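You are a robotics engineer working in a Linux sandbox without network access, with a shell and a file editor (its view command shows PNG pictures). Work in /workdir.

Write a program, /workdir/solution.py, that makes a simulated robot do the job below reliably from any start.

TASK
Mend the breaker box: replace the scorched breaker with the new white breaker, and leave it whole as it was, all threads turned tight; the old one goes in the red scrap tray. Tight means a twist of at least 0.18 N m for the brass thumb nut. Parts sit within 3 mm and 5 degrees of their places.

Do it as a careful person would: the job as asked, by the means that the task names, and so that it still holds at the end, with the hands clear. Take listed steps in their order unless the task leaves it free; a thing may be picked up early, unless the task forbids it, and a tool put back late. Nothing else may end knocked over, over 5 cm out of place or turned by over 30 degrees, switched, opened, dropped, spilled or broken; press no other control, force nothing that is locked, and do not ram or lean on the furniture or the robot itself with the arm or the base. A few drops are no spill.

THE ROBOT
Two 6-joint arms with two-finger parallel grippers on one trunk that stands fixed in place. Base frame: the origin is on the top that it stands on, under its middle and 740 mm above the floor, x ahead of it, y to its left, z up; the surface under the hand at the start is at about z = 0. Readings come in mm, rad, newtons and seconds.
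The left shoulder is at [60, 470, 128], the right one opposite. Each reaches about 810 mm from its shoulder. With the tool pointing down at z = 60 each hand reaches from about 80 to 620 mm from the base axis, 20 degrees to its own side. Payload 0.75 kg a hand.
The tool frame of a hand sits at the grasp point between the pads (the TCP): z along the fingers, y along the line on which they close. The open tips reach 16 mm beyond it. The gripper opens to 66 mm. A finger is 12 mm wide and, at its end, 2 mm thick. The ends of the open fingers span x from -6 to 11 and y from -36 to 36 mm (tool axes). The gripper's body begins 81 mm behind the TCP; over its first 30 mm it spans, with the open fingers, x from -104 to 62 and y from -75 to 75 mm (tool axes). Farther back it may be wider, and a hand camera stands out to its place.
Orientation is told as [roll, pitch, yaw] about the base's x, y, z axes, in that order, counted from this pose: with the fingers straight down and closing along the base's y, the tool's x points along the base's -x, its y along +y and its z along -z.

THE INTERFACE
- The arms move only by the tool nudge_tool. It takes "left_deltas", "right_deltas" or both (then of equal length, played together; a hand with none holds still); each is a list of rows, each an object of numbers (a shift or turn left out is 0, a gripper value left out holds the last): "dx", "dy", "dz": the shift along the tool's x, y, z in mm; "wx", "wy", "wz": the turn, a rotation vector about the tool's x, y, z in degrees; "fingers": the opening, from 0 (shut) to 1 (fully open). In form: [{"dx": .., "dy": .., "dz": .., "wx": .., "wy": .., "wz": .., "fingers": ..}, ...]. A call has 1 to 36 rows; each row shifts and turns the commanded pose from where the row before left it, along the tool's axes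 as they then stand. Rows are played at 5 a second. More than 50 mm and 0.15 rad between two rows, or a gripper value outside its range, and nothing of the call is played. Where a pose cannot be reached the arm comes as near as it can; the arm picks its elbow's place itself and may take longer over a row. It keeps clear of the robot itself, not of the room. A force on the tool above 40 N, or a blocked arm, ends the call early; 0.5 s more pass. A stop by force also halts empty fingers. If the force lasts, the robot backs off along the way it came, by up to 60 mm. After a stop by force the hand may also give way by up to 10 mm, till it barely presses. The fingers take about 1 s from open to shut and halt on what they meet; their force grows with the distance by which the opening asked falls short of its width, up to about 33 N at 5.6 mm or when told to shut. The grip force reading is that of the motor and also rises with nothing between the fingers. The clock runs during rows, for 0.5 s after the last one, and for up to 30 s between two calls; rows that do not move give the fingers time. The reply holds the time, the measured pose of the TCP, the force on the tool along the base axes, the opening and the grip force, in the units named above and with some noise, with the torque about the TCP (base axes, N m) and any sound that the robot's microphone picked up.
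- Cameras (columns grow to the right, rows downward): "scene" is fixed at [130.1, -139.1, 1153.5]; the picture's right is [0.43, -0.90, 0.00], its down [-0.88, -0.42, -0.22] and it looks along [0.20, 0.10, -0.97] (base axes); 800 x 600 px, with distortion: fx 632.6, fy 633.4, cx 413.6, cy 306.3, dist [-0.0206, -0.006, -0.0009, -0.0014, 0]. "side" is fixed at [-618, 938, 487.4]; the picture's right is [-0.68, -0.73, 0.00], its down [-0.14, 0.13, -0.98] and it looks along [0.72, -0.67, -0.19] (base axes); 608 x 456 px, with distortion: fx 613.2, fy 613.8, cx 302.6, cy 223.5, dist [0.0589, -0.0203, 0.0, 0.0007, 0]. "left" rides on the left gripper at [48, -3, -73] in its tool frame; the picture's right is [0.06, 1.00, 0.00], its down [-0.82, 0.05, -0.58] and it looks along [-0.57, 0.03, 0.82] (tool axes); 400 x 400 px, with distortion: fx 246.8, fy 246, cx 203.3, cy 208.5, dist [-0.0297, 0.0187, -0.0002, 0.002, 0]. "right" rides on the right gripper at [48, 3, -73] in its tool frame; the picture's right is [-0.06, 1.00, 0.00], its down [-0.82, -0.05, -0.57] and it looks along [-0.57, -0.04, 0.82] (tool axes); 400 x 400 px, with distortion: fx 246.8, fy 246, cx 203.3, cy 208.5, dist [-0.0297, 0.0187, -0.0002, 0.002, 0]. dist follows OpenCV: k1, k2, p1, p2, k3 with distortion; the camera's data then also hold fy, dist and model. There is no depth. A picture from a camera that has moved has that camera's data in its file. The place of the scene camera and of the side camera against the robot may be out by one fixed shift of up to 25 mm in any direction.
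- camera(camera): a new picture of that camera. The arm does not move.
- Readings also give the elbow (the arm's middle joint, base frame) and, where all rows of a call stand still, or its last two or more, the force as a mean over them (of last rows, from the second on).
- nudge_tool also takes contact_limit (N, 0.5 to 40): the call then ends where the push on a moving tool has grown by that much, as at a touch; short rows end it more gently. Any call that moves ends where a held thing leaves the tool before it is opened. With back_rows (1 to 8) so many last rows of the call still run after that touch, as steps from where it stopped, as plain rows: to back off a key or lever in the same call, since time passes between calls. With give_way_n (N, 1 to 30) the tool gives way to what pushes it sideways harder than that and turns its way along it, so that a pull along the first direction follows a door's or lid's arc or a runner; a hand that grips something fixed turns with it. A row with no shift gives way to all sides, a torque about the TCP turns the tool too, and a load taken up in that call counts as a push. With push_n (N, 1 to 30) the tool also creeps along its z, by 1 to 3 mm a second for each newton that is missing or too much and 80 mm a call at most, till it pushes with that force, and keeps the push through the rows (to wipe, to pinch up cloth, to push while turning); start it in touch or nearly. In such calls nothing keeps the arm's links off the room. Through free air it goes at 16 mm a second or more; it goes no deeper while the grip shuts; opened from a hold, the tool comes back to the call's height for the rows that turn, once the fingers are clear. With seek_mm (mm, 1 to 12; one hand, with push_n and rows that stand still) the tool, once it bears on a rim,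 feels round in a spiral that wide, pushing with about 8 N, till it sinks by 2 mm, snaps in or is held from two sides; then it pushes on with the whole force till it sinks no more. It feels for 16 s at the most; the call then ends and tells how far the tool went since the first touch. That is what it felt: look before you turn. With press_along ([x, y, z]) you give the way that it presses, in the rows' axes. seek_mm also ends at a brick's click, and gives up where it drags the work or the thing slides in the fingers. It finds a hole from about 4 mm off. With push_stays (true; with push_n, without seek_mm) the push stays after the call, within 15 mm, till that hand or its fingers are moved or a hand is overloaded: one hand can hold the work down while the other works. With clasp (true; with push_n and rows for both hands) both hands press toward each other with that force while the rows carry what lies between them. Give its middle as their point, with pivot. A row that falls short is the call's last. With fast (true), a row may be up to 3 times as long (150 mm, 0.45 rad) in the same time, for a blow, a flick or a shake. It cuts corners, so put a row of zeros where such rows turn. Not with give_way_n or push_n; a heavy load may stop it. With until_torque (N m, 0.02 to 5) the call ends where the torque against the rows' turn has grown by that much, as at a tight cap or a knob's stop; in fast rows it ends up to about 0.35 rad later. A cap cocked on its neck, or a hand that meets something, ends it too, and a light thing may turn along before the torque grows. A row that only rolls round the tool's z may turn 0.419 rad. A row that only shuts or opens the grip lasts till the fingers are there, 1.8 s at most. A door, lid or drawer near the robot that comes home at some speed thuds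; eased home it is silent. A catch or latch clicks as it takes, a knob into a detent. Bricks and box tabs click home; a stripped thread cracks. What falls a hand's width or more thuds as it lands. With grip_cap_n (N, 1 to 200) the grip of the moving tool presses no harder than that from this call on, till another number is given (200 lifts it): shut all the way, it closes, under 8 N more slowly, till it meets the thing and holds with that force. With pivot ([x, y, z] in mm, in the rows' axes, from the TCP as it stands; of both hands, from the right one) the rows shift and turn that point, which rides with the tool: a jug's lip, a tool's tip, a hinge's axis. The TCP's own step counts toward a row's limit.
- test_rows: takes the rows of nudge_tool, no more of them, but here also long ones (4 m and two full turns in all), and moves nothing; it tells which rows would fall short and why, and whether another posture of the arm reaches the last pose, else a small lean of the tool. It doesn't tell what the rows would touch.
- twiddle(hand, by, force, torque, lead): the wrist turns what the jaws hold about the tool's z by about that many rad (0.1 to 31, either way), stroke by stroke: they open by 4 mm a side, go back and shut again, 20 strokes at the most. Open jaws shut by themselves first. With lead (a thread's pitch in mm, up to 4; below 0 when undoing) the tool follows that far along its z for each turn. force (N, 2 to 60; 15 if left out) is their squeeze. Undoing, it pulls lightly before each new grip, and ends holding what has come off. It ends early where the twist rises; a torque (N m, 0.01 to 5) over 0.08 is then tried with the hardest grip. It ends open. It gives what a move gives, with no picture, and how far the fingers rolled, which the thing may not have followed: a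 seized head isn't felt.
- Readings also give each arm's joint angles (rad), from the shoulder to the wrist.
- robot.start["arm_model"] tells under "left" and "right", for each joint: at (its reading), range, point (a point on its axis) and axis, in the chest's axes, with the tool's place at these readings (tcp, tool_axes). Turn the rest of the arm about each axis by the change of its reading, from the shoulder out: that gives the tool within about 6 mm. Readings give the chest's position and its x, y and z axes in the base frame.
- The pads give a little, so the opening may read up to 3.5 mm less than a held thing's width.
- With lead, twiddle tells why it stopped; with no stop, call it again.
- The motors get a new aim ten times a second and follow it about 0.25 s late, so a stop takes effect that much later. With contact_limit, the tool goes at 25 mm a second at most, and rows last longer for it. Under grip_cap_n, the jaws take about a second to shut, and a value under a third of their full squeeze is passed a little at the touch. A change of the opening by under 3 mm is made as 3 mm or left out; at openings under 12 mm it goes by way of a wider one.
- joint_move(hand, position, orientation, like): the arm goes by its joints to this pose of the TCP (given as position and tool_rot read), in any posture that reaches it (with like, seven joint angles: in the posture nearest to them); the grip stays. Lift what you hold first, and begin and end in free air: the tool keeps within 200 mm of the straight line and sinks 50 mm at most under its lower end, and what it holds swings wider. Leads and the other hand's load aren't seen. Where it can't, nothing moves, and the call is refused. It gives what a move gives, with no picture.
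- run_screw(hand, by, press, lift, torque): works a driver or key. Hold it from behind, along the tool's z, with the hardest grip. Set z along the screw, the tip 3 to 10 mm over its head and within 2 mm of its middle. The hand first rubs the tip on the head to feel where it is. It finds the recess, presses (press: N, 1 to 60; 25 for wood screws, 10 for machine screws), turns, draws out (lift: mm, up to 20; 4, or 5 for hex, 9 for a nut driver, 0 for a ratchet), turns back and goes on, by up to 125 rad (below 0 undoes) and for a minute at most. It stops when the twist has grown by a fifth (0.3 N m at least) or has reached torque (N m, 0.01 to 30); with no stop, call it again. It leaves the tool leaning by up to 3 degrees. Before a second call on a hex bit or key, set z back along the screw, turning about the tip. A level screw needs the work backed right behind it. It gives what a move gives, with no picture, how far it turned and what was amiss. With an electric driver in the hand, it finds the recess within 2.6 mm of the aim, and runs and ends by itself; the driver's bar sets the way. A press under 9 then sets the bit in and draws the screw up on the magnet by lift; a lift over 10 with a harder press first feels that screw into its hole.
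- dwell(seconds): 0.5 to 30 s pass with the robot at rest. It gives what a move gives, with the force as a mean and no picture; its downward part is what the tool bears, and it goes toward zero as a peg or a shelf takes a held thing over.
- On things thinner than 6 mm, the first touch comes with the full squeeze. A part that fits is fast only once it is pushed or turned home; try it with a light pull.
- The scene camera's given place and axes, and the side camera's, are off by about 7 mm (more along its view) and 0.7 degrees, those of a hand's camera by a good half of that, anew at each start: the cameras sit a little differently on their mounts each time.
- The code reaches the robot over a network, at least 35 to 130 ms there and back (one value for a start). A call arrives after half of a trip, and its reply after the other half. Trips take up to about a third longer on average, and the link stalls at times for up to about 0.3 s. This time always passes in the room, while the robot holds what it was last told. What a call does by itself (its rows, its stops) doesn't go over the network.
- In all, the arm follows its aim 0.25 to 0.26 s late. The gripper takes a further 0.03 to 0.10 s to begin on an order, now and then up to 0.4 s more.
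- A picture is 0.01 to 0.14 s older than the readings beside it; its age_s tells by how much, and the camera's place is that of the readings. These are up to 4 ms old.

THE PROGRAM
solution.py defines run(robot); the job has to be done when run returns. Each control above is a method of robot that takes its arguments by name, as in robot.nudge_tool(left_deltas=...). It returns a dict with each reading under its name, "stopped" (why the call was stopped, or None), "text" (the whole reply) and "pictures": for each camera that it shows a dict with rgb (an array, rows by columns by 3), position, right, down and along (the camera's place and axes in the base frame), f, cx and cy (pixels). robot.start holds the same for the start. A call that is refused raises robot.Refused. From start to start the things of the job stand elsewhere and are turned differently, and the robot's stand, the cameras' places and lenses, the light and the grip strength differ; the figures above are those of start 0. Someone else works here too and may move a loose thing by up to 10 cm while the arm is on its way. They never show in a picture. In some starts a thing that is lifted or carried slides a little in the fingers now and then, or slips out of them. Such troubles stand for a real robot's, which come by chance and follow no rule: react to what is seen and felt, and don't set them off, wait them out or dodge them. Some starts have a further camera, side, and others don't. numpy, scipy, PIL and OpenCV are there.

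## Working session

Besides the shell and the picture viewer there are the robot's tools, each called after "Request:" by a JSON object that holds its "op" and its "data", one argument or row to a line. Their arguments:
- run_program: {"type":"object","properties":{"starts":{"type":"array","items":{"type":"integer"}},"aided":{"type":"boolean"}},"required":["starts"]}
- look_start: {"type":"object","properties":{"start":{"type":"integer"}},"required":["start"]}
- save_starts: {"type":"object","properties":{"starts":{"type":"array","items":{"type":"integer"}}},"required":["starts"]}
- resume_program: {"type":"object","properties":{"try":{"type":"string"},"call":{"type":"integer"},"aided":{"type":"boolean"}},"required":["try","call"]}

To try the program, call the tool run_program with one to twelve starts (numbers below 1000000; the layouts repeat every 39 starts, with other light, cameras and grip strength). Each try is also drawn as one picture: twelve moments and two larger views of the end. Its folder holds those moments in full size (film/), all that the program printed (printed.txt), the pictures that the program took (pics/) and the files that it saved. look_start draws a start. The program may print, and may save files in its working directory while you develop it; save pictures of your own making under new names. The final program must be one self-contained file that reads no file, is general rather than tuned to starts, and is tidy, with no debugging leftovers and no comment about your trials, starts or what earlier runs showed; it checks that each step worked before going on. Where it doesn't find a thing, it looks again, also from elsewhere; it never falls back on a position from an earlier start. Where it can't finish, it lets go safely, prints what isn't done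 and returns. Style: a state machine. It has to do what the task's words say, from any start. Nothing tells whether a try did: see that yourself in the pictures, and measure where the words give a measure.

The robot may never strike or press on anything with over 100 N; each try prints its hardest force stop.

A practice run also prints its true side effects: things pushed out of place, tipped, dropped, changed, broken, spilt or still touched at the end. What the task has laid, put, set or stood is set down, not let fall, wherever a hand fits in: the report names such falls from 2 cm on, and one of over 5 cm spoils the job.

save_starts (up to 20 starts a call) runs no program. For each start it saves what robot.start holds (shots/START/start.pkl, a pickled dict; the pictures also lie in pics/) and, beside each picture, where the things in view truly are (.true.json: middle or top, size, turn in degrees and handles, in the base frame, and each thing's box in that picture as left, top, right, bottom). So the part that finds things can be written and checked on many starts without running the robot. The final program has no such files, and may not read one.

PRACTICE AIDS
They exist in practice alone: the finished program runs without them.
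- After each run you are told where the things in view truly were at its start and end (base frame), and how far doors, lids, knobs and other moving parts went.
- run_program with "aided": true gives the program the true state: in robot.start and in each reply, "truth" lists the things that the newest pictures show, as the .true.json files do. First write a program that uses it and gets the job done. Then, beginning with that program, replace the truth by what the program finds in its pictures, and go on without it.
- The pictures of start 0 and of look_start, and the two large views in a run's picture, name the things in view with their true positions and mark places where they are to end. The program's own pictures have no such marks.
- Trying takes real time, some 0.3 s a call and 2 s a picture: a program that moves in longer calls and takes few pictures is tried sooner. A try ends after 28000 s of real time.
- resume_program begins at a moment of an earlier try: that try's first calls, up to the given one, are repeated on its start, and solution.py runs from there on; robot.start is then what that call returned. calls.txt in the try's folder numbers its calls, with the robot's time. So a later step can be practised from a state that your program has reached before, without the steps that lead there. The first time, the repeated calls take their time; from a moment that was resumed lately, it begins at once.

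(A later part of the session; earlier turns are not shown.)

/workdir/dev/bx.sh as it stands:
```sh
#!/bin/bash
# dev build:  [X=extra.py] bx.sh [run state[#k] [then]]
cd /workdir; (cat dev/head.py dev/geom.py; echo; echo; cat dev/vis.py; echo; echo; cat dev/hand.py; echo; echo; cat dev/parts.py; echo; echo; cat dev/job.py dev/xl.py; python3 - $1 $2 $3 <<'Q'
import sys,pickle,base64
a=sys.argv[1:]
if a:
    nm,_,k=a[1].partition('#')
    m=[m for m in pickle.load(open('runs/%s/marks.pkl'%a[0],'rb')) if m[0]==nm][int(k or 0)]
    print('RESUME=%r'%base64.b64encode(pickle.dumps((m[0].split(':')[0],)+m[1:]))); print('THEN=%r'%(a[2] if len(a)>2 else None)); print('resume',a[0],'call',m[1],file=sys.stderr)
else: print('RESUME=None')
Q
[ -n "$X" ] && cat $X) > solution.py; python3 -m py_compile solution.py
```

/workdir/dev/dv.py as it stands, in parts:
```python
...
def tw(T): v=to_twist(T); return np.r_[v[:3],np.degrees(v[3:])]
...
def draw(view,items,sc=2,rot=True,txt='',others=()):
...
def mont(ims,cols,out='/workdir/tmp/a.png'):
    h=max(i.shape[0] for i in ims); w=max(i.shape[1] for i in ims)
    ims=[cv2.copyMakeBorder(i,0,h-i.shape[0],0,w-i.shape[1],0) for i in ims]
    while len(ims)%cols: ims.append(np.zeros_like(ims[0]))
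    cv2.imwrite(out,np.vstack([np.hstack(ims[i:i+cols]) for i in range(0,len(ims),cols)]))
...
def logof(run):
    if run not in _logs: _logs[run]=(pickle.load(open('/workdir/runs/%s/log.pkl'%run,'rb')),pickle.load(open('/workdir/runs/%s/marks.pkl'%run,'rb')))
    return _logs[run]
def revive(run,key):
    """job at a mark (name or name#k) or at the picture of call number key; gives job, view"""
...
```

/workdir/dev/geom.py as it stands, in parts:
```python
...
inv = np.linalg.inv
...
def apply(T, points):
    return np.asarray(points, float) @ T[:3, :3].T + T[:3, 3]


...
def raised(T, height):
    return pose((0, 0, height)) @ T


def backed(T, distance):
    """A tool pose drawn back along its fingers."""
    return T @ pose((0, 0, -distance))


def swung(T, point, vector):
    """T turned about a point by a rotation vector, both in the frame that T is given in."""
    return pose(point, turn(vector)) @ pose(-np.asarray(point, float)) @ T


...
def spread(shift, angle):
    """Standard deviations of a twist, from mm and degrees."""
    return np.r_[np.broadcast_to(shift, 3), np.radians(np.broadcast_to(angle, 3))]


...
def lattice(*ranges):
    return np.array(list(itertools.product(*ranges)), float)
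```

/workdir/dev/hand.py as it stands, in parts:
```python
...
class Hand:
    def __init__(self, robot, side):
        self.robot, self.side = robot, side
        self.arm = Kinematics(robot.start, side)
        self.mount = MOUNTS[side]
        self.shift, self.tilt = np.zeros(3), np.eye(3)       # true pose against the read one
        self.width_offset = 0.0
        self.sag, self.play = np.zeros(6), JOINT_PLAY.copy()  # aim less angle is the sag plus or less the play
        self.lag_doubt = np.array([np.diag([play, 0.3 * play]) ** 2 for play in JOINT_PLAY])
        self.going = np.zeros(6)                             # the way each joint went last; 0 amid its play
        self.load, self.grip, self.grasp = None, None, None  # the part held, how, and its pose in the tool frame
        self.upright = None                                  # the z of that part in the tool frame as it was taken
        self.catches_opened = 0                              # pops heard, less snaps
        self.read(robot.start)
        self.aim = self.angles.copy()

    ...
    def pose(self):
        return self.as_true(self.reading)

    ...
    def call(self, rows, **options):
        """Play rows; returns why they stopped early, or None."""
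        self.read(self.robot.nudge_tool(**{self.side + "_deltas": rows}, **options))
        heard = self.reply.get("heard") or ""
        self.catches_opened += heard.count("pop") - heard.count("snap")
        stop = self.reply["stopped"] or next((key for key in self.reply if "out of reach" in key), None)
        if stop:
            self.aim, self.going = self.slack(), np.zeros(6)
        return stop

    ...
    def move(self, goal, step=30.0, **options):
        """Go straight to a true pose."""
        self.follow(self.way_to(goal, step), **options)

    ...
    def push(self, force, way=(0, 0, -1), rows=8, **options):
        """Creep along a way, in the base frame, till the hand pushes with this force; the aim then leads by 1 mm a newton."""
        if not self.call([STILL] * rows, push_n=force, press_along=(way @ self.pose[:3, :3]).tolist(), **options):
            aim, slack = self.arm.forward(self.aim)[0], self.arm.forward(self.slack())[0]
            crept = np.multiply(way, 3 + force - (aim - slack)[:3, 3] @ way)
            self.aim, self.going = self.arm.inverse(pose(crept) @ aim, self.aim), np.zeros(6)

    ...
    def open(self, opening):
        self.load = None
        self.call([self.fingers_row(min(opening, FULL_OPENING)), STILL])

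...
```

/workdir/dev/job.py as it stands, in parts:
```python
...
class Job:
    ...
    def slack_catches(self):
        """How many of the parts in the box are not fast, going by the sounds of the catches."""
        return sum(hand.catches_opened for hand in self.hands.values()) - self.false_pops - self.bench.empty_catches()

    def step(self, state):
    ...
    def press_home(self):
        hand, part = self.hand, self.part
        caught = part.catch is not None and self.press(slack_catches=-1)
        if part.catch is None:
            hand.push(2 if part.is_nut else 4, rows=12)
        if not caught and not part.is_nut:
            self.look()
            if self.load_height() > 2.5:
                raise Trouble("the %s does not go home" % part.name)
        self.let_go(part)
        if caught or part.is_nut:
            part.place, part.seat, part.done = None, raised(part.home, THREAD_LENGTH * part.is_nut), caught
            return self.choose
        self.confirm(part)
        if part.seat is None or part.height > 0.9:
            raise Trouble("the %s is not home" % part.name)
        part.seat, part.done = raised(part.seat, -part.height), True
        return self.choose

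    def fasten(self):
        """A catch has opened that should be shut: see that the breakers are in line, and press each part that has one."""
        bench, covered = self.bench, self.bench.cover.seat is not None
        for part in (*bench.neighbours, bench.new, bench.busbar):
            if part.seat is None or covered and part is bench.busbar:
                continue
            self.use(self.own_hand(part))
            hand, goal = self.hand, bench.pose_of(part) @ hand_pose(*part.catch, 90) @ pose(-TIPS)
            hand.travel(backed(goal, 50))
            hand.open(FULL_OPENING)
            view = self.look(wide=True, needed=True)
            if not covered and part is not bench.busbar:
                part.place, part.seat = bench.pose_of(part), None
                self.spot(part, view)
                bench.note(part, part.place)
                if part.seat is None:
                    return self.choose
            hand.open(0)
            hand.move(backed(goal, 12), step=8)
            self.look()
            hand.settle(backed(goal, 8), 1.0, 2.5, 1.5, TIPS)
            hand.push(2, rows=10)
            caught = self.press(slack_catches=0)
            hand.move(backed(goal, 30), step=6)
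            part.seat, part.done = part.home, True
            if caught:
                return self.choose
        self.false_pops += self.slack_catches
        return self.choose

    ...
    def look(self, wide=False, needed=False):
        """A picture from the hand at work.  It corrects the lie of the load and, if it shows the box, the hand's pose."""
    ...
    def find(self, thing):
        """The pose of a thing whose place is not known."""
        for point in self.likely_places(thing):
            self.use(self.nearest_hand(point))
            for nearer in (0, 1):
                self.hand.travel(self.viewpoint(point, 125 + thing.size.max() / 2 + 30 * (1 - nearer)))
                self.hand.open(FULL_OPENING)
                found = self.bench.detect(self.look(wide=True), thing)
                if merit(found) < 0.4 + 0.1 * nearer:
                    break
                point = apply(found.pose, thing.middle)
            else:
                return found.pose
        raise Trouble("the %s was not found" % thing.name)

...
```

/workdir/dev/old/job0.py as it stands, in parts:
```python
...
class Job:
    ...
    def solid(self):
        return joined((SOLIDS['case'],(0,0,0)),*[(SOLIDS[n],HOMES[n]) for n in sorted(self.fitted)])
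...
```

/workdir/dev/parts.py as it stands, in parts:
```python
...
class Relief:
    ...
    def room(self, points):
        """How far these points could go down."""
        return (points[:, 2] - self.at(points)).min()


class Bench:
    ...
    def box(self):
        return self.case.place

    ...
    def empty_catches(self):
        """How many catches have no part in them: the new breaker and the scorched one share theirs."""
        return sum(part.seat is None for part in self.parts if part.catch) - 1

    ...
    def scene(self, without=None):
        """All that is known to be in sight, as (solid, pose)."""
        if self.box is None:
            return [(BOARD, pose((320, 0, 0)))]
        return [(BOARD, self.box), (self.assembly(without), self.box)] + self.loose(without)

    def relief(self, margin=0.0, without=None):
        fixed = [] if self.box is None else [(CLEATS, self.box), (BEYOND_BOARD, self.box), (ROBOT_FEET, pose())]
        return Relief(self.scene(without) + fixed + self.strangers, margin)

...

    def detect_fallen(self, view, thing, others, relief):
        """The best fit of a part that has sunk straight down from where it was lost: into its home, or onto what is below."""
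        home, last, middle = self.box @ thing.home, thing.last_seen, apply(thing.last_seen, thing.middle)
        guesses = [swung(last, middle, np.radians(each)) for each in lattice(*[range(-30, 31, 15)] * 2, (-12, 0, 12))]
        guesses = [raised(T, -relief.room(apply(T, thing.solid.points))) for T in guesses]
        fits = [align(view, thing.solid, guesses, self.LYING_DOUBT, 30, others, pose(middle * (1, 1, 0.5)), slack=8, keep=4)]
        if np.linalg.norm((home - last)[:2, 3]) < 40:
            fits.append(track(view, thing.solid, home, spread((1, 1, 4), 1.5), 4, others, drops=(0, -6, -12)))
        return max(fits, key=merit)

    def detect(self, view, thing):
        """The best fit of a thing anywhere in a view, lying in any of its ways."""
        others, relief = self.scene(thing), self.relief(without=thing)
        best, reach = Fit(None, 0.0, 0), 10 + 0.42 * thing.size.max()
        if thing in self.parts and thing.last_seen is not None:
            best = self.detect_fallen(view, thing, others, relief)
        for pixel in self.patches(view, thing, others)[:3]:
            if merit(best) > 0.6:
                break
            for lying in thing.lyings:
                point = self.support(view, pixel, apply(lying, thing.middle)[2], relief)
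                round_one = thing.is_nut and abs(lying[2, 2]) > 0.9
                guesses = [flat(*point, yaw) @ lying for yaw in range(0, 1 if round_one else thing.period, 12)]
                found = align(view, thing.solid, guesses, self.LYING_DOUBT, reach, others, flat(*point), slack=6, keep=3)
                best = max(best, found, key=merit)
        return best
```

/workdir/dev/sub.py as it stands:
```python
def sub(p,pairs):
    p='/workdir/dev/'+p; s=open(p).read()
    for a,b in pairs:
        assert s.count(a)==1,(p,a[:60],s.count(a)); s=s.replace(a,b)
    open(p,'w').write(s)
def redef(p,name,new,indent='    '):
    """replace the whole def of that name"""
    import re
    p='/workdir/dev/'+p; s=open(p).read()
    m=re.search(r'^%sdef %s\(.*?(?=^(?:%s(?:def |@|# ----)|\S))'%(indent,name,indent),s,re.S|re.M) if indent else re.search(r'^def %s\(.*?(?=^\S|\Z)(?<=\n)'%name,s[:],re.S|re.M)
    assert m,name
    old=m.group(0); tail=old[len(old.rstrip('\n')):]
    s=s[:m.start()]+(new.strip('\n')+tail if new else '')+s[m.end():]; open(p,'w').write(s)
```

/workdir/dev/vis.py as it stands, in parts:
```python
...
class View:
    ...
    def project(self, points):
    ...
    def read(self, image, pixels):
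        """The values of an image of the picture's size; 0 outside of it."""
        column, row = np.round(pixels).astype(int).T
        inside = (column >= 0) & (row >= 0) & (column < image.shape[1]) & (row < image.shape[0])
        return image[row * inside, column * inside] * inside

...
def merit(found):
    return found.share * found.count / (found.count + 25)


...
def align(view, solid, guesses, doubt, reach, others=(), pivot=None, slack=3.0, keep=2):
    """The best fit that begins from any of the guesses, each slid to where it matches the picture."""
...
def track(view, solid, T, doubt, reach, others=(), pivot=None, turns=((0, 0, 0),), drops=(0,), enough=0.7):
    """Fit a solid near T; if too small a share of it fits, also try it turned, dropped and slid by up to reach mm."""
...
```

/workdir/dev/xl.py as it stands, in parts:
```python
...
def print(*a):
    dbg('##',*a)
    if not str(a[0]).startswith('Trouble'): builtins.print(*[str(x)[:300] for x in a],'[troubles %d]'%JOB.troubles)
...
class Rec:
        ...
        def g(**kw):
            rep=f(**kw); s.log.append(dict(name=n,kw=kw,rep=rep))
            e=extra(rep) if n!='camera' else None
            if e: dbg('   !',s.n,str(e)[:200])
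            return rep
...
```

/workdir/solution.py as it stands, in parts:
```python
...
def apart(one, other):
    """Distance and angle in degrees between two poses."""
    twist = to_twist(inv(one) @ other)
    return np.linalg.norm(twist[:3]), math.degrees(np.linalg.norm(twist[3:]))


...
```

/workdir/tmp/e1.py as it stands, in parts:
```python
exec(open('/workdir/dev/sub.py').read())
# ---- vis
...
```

View /workdir/tmp/a.png

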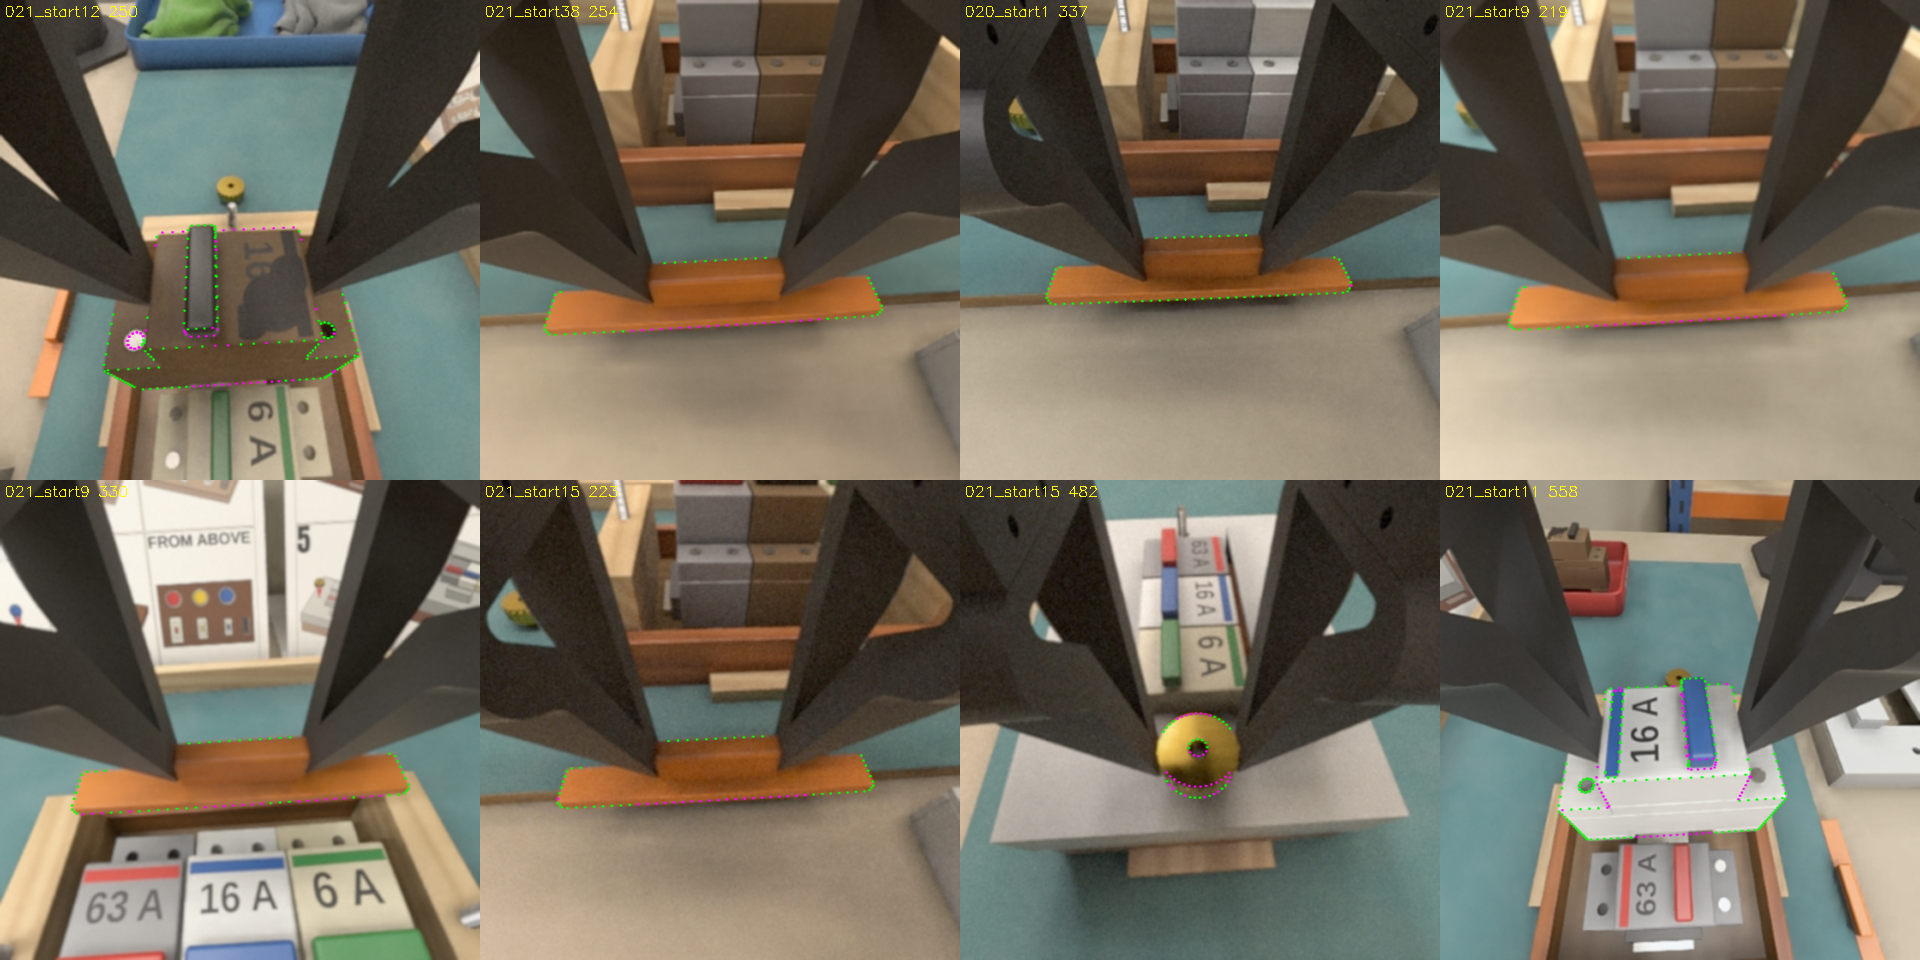

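```bash
cd /workdir; cat > tmp/t2.py <<'E'
exec(open('/workdir/dev/dv.py').read())
ims=[]
for run,n in (('021_start9',369),('021_start14',411),('021_start8',362)):
    log,marks=logof(run); print([t for t in log[n]['rep']['truth'] if 'busbar' in t['name']])
    j,v=revive(run,n); v=j.look(wide=True); p=j.bench.busbar; T=j.bench.box@p.home; p.last_seen=pose(p.last_seen-apply(T,p.middle))@T
    print(apply(T,p.middle),apply(p.last_seen,p.middle))
    o=j.bench.scene(p); f=j.bench.detect(v,p); g=track(v,p.solid,T,spread((1,1,4),1.5),4,o,drops=(0,-6,-12)); print(f[1:],g[1:],tw(inv(T)@g.pose))
    for P in (f.pose,g.pose):
        im=draw(v,[(p.solid,P)],4,others=o,rot=False); c=(v.project(apply(T,[p.middle]))[0]*4).astype(int); ims.append(im[max(0,c[1]-400):c[1]+400,max(0,c[0]-300):c[0]+300])
mont(ims,3) if 0 else mont([ims[k] for k in (0,2,4,1,3,5)],3)
E
python3 tmp/t2.py
```

```text
[{'name': 'orange busbar', 'centre': [349.0, -45.0, 70.0], 'size': [106.0, 13.0, 28.0], 'yaw': -90.0, 'tilt': 0, 'foot_top_z': [56.0, 84.0]}]
[348.6 -38.8  69.7] [349.3 -36.8  67.3]
(np.float64(0.776595744680851), 73) (np.float64(0.7349397590361446), 61) [-0.6 -0.2  1.4  0.2  0.4 -0.3]
[{'name': 'orange busbar', 'centre': [348.0, -46.0, 70.0], 'size': [106.0, 13.0, 28.0], 'yaw': -90.0, 'tilt': 0, 'foot_top_z': [56.0, 84.0]}]
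[350.5 -47.4  69.6] [349.5 -45.8  69.4]
(np.float64(0.8695652173913043), 100) (np.float64(0.8351648351648352), 76) [-0.6 -0.7  1.9  0.3  0.4 -0.2]
[{'name': 'orange busbar', 'centre': [349.0, -44.0, 70.0], 'size': [106.0, 13.0, 28.0], 'yaw': -89.0, 'tilt': 0, 'foot_top_z': [56.0, 84.0]}]
[349.  -45.4  69.7] [348.6 -43.4  68.8]
(np.float64(0.8202247191011236), 73) (np.float64(0.8202247191011236), 73) [-0.3  0.3  1.4  0.   0.1  0.3]
```

View /workdir/tmp/a.png

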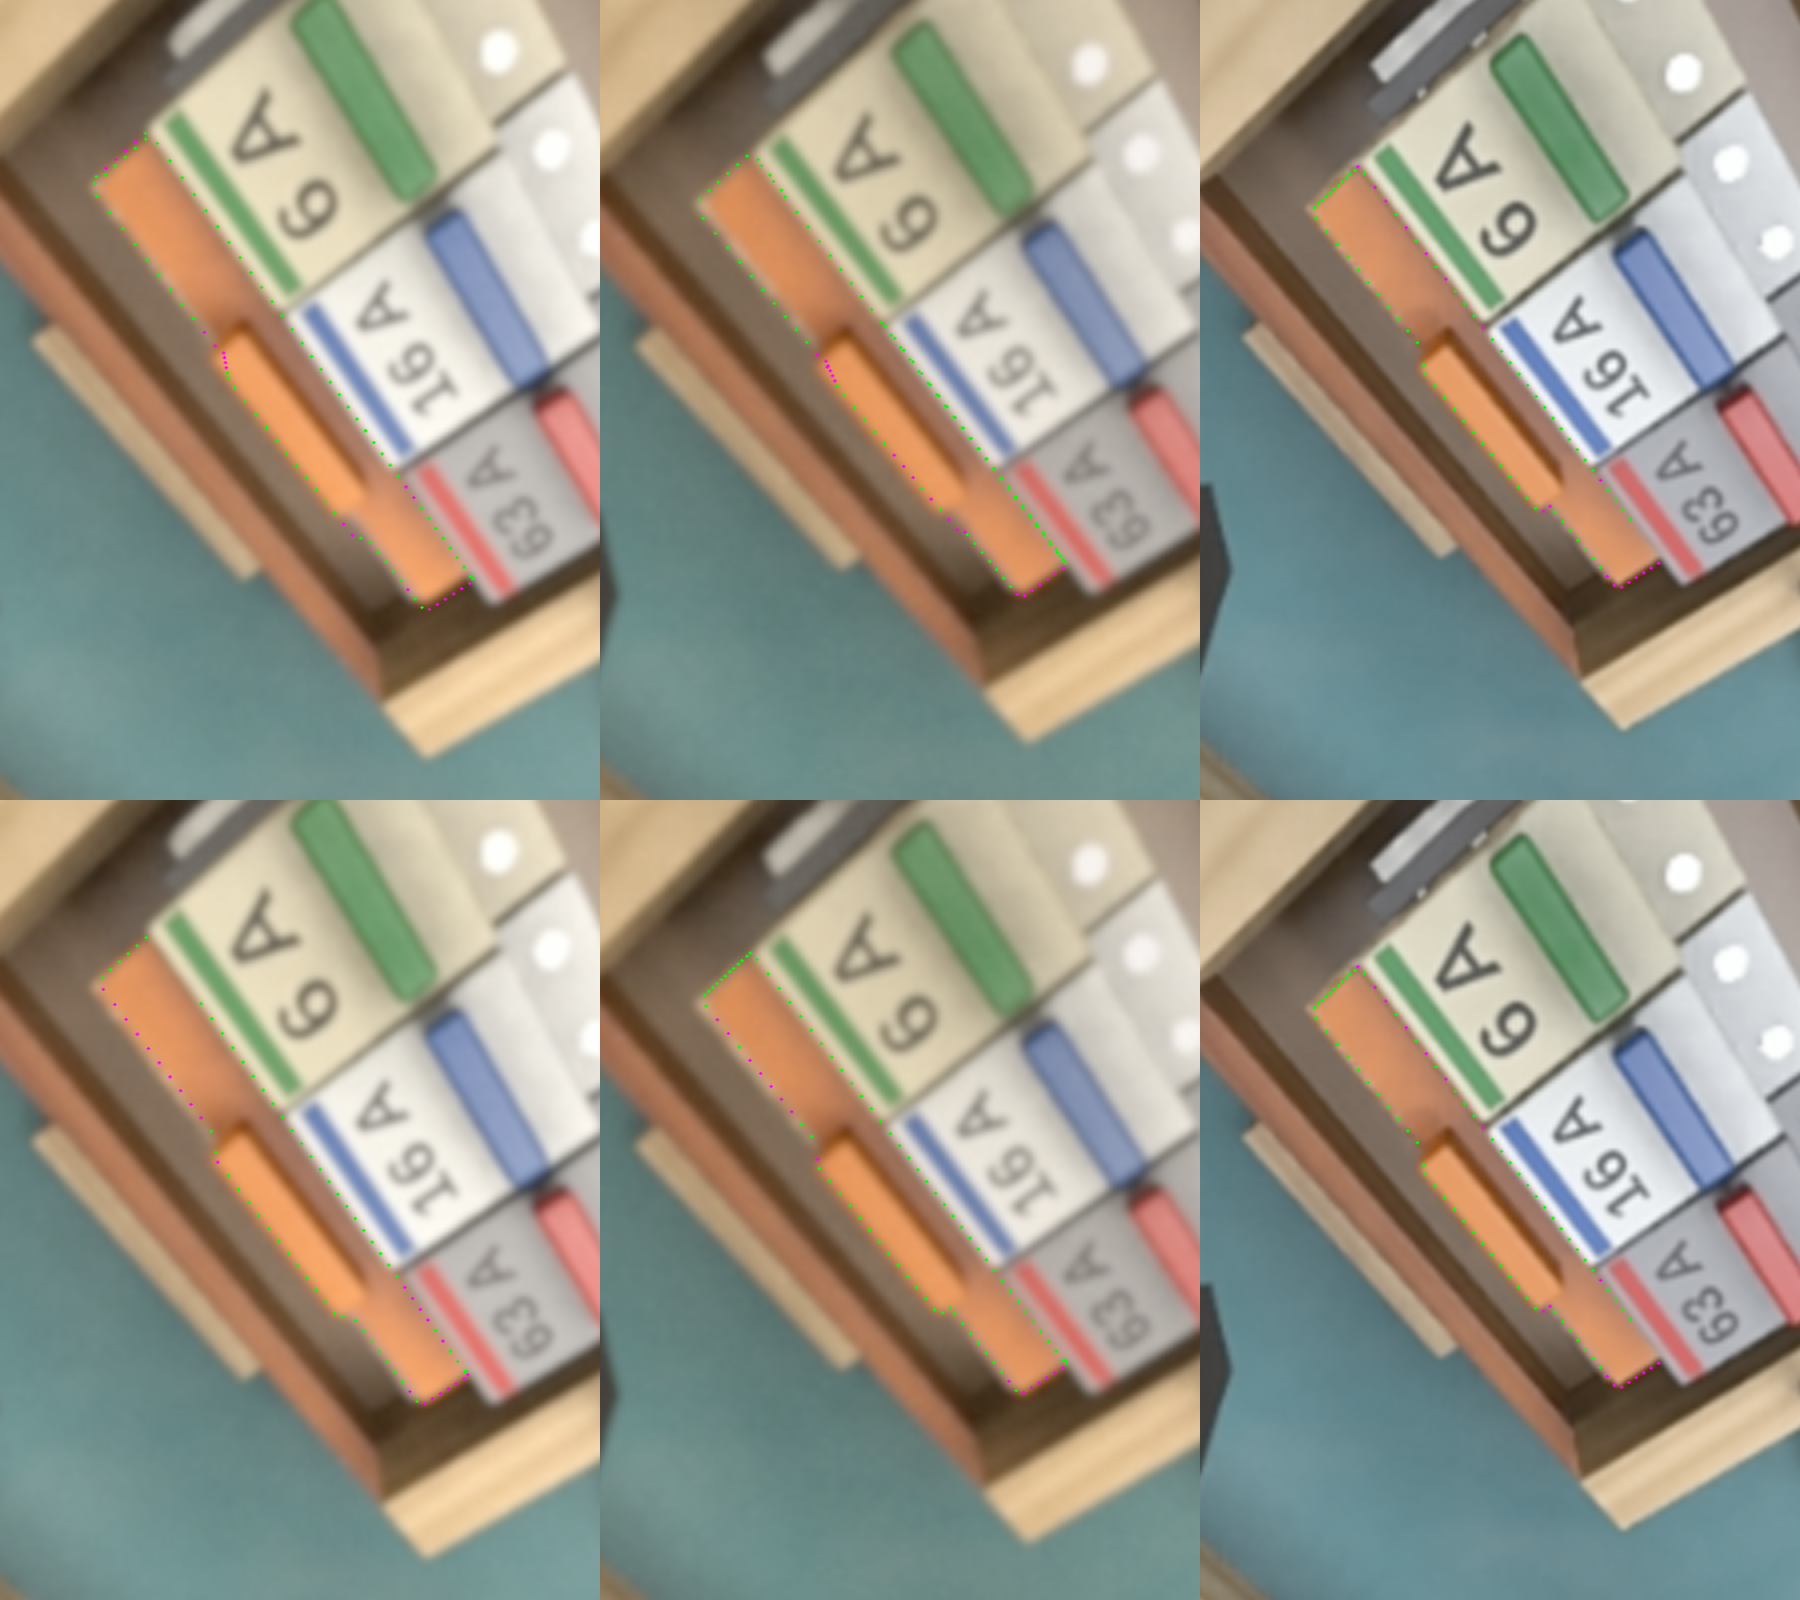

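```bash
cd /workdir; cat > tmp/e2.py <<'E'
exec(open('/workdir/dev/sub.py').read())
sub('hand.py',[('''        self.catches_opened = 0                              # pops heard, less snaps
''','''        self.pops, self.snaps = 0, 0                         # catches heard to open and to shut
'''),('''        self.catches_opened += heard.count("pop") - heard.count("snap")
''','''        self.pops, self.snaps = self.pops + heard.count("pop"), self.snaps + heard.count("snap")
''')])
redef('parts.py','empty_catches','''
    def open_catches(self):
        """How many catches are yet to be shut, once the scorched breaker is out."""
        return sum(not part.done for part in (self.busbar, self.new, *self.neighbours))
''')
redef('parts.py','detect_fallen','''
    def detect_fallen(self, view, thing, others, relief):
        """The best fit of a part that has sunk straight down from where it was lost, onto what is below."""
        last, middle = thing.last_seen, apply(thing.last_seen, thing.middle)
        guesses = [swung(last, middle, np.radians(each)) for each in lattice(*[range(-30, 31, 15)] * 2, (-12, 0, 12))]
        guesses = [raised(T, -relief.room(apply(T, thing.solid.points))) for T in guesses]
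        pivot = pose(apply(guesses[len(guesses) // 2], thing.middle))
        return align(view, thing.solid, guesses, self.LYING_DOUBT, 30, others, pivot, slack=8, keep=4)
''')
sub('parts.py',[('''            best = self.detect_fallen(view, thing, others, relief)
''','''            at_home = track(view, thing.solid, self.box @ thing.home, spread((1, 1, 4), 1.5), 4, others, drops=(0, -6))
            if at_home.share > 0.65 and at_home.count > 40:
                return at_home
            best = self.detect_fallen(view, thing, others, relief)
''')])
sub('job.py',[('''        """How many of the parts in the box are not fast, going by the sounds of the catches."""
        return sum(hand.catches_opened for hand in self.hands.values()) - self.false_pops - self.bench.empty_catches()
''','''        """How many more catches were heard to open than should be open."""
        return sum(hand.pops - hand.snaps for hand in self.hands.values()) - self.false_pops - self.bench.open_catches()
'''),
('''caught = part.catch is not None and self.press(slack_catches=-1)''','''caught = part.catch is not None and (self.press() or self.slack_catches < 0)'''),
('''            if part.seat is None or covered and part is bench.busbar:''','''            if not part.done or covered and part is bench.busbar:'''),
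('''            caught = self.press(slack_catches=0)
            hand.move(backed(goal, 30), step=6)
            part.seat, part.done = part.home, True
            if caught:
''','''            self.press()
            hand.move(backed(goal, 30), step=6)
            part.seat = part.home
            if self.slack_catches <= 0:
'''),
('if merit(found) < 0.4 + 0.1 * nearer:','if merit(found) < 0.4 + 0.07 * nearer:'),
])
redef('job.py','press','''
    def press(self):
        """Push harder and harder till a catch snaps, and ease off; tells whether one did."""
        hand, snaps = self.hand, self.hand.snaps
        for force in (10, 16, 23, 30):
            if hand.snaps == snaps:
                hand.push(force)
        hand.push(1)
        return hand.snaps > snaps
''')
E
python3 tmp/e2.py && dev/bx.sh && python3 tmp/t1.py | tail -6
```

```text
021_start8 362 0.82 73 merit 0.61 [-0.3  0.3  1.4  0.   0.1  0.3] 0.1s
021_start9 369 0.73 61 merit 0.52 [-0.6 -0.2  1.4  0.2  0.4 -0.3] 0.1s
021_start13 376 0.83 75 merit 0.62 [-0.3 -0.   1.5 -0.1  0.1 -0.1] 0.1s
021_start14 411 0.84 76 merit 0.63 [-0.6 -0.7  1.9  0.3  0.4 -0.2] 0.1s
021_start16 397 0.82 66 merit 0.60 [-0.5 -0.1  1.2  0.1  0.5 -0.2] 0.1s
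021_start11 194 0.93 327 merit 0.86 [-2.1  0.4 -0.6  0.   0.3 -0.5] 0.1s
```

```bash
cd /workdir; cat > tmp/e3.py <<'E'
exec(open('/workdir/dev/sub.py').read())
sub('parts.py',[('''            at_home = track(view, thing.solid, self.box @ thing.home, spread((1, 1, 4), 1.5), 4, others, drops=(0, -6))
            if at_home.share > 0.65 and at_home.count > 40:
''','''            home = self.box @ thing.home
            at_home = track(view, thing.solid, home, spread((1, 1, 4), 1.5), 4, others, drops=(0, -6))
            if at_home.share > 0.65 and at_home.count > 40 and apart(home, thing.last_seen)[0] < 150:
''')])
E
python3 tmp/e3.py && dev/bx.sh && python3 -m pyflakes solution.py 2>&1 | head
```

```text
python3.13: No module named pyflakes
```

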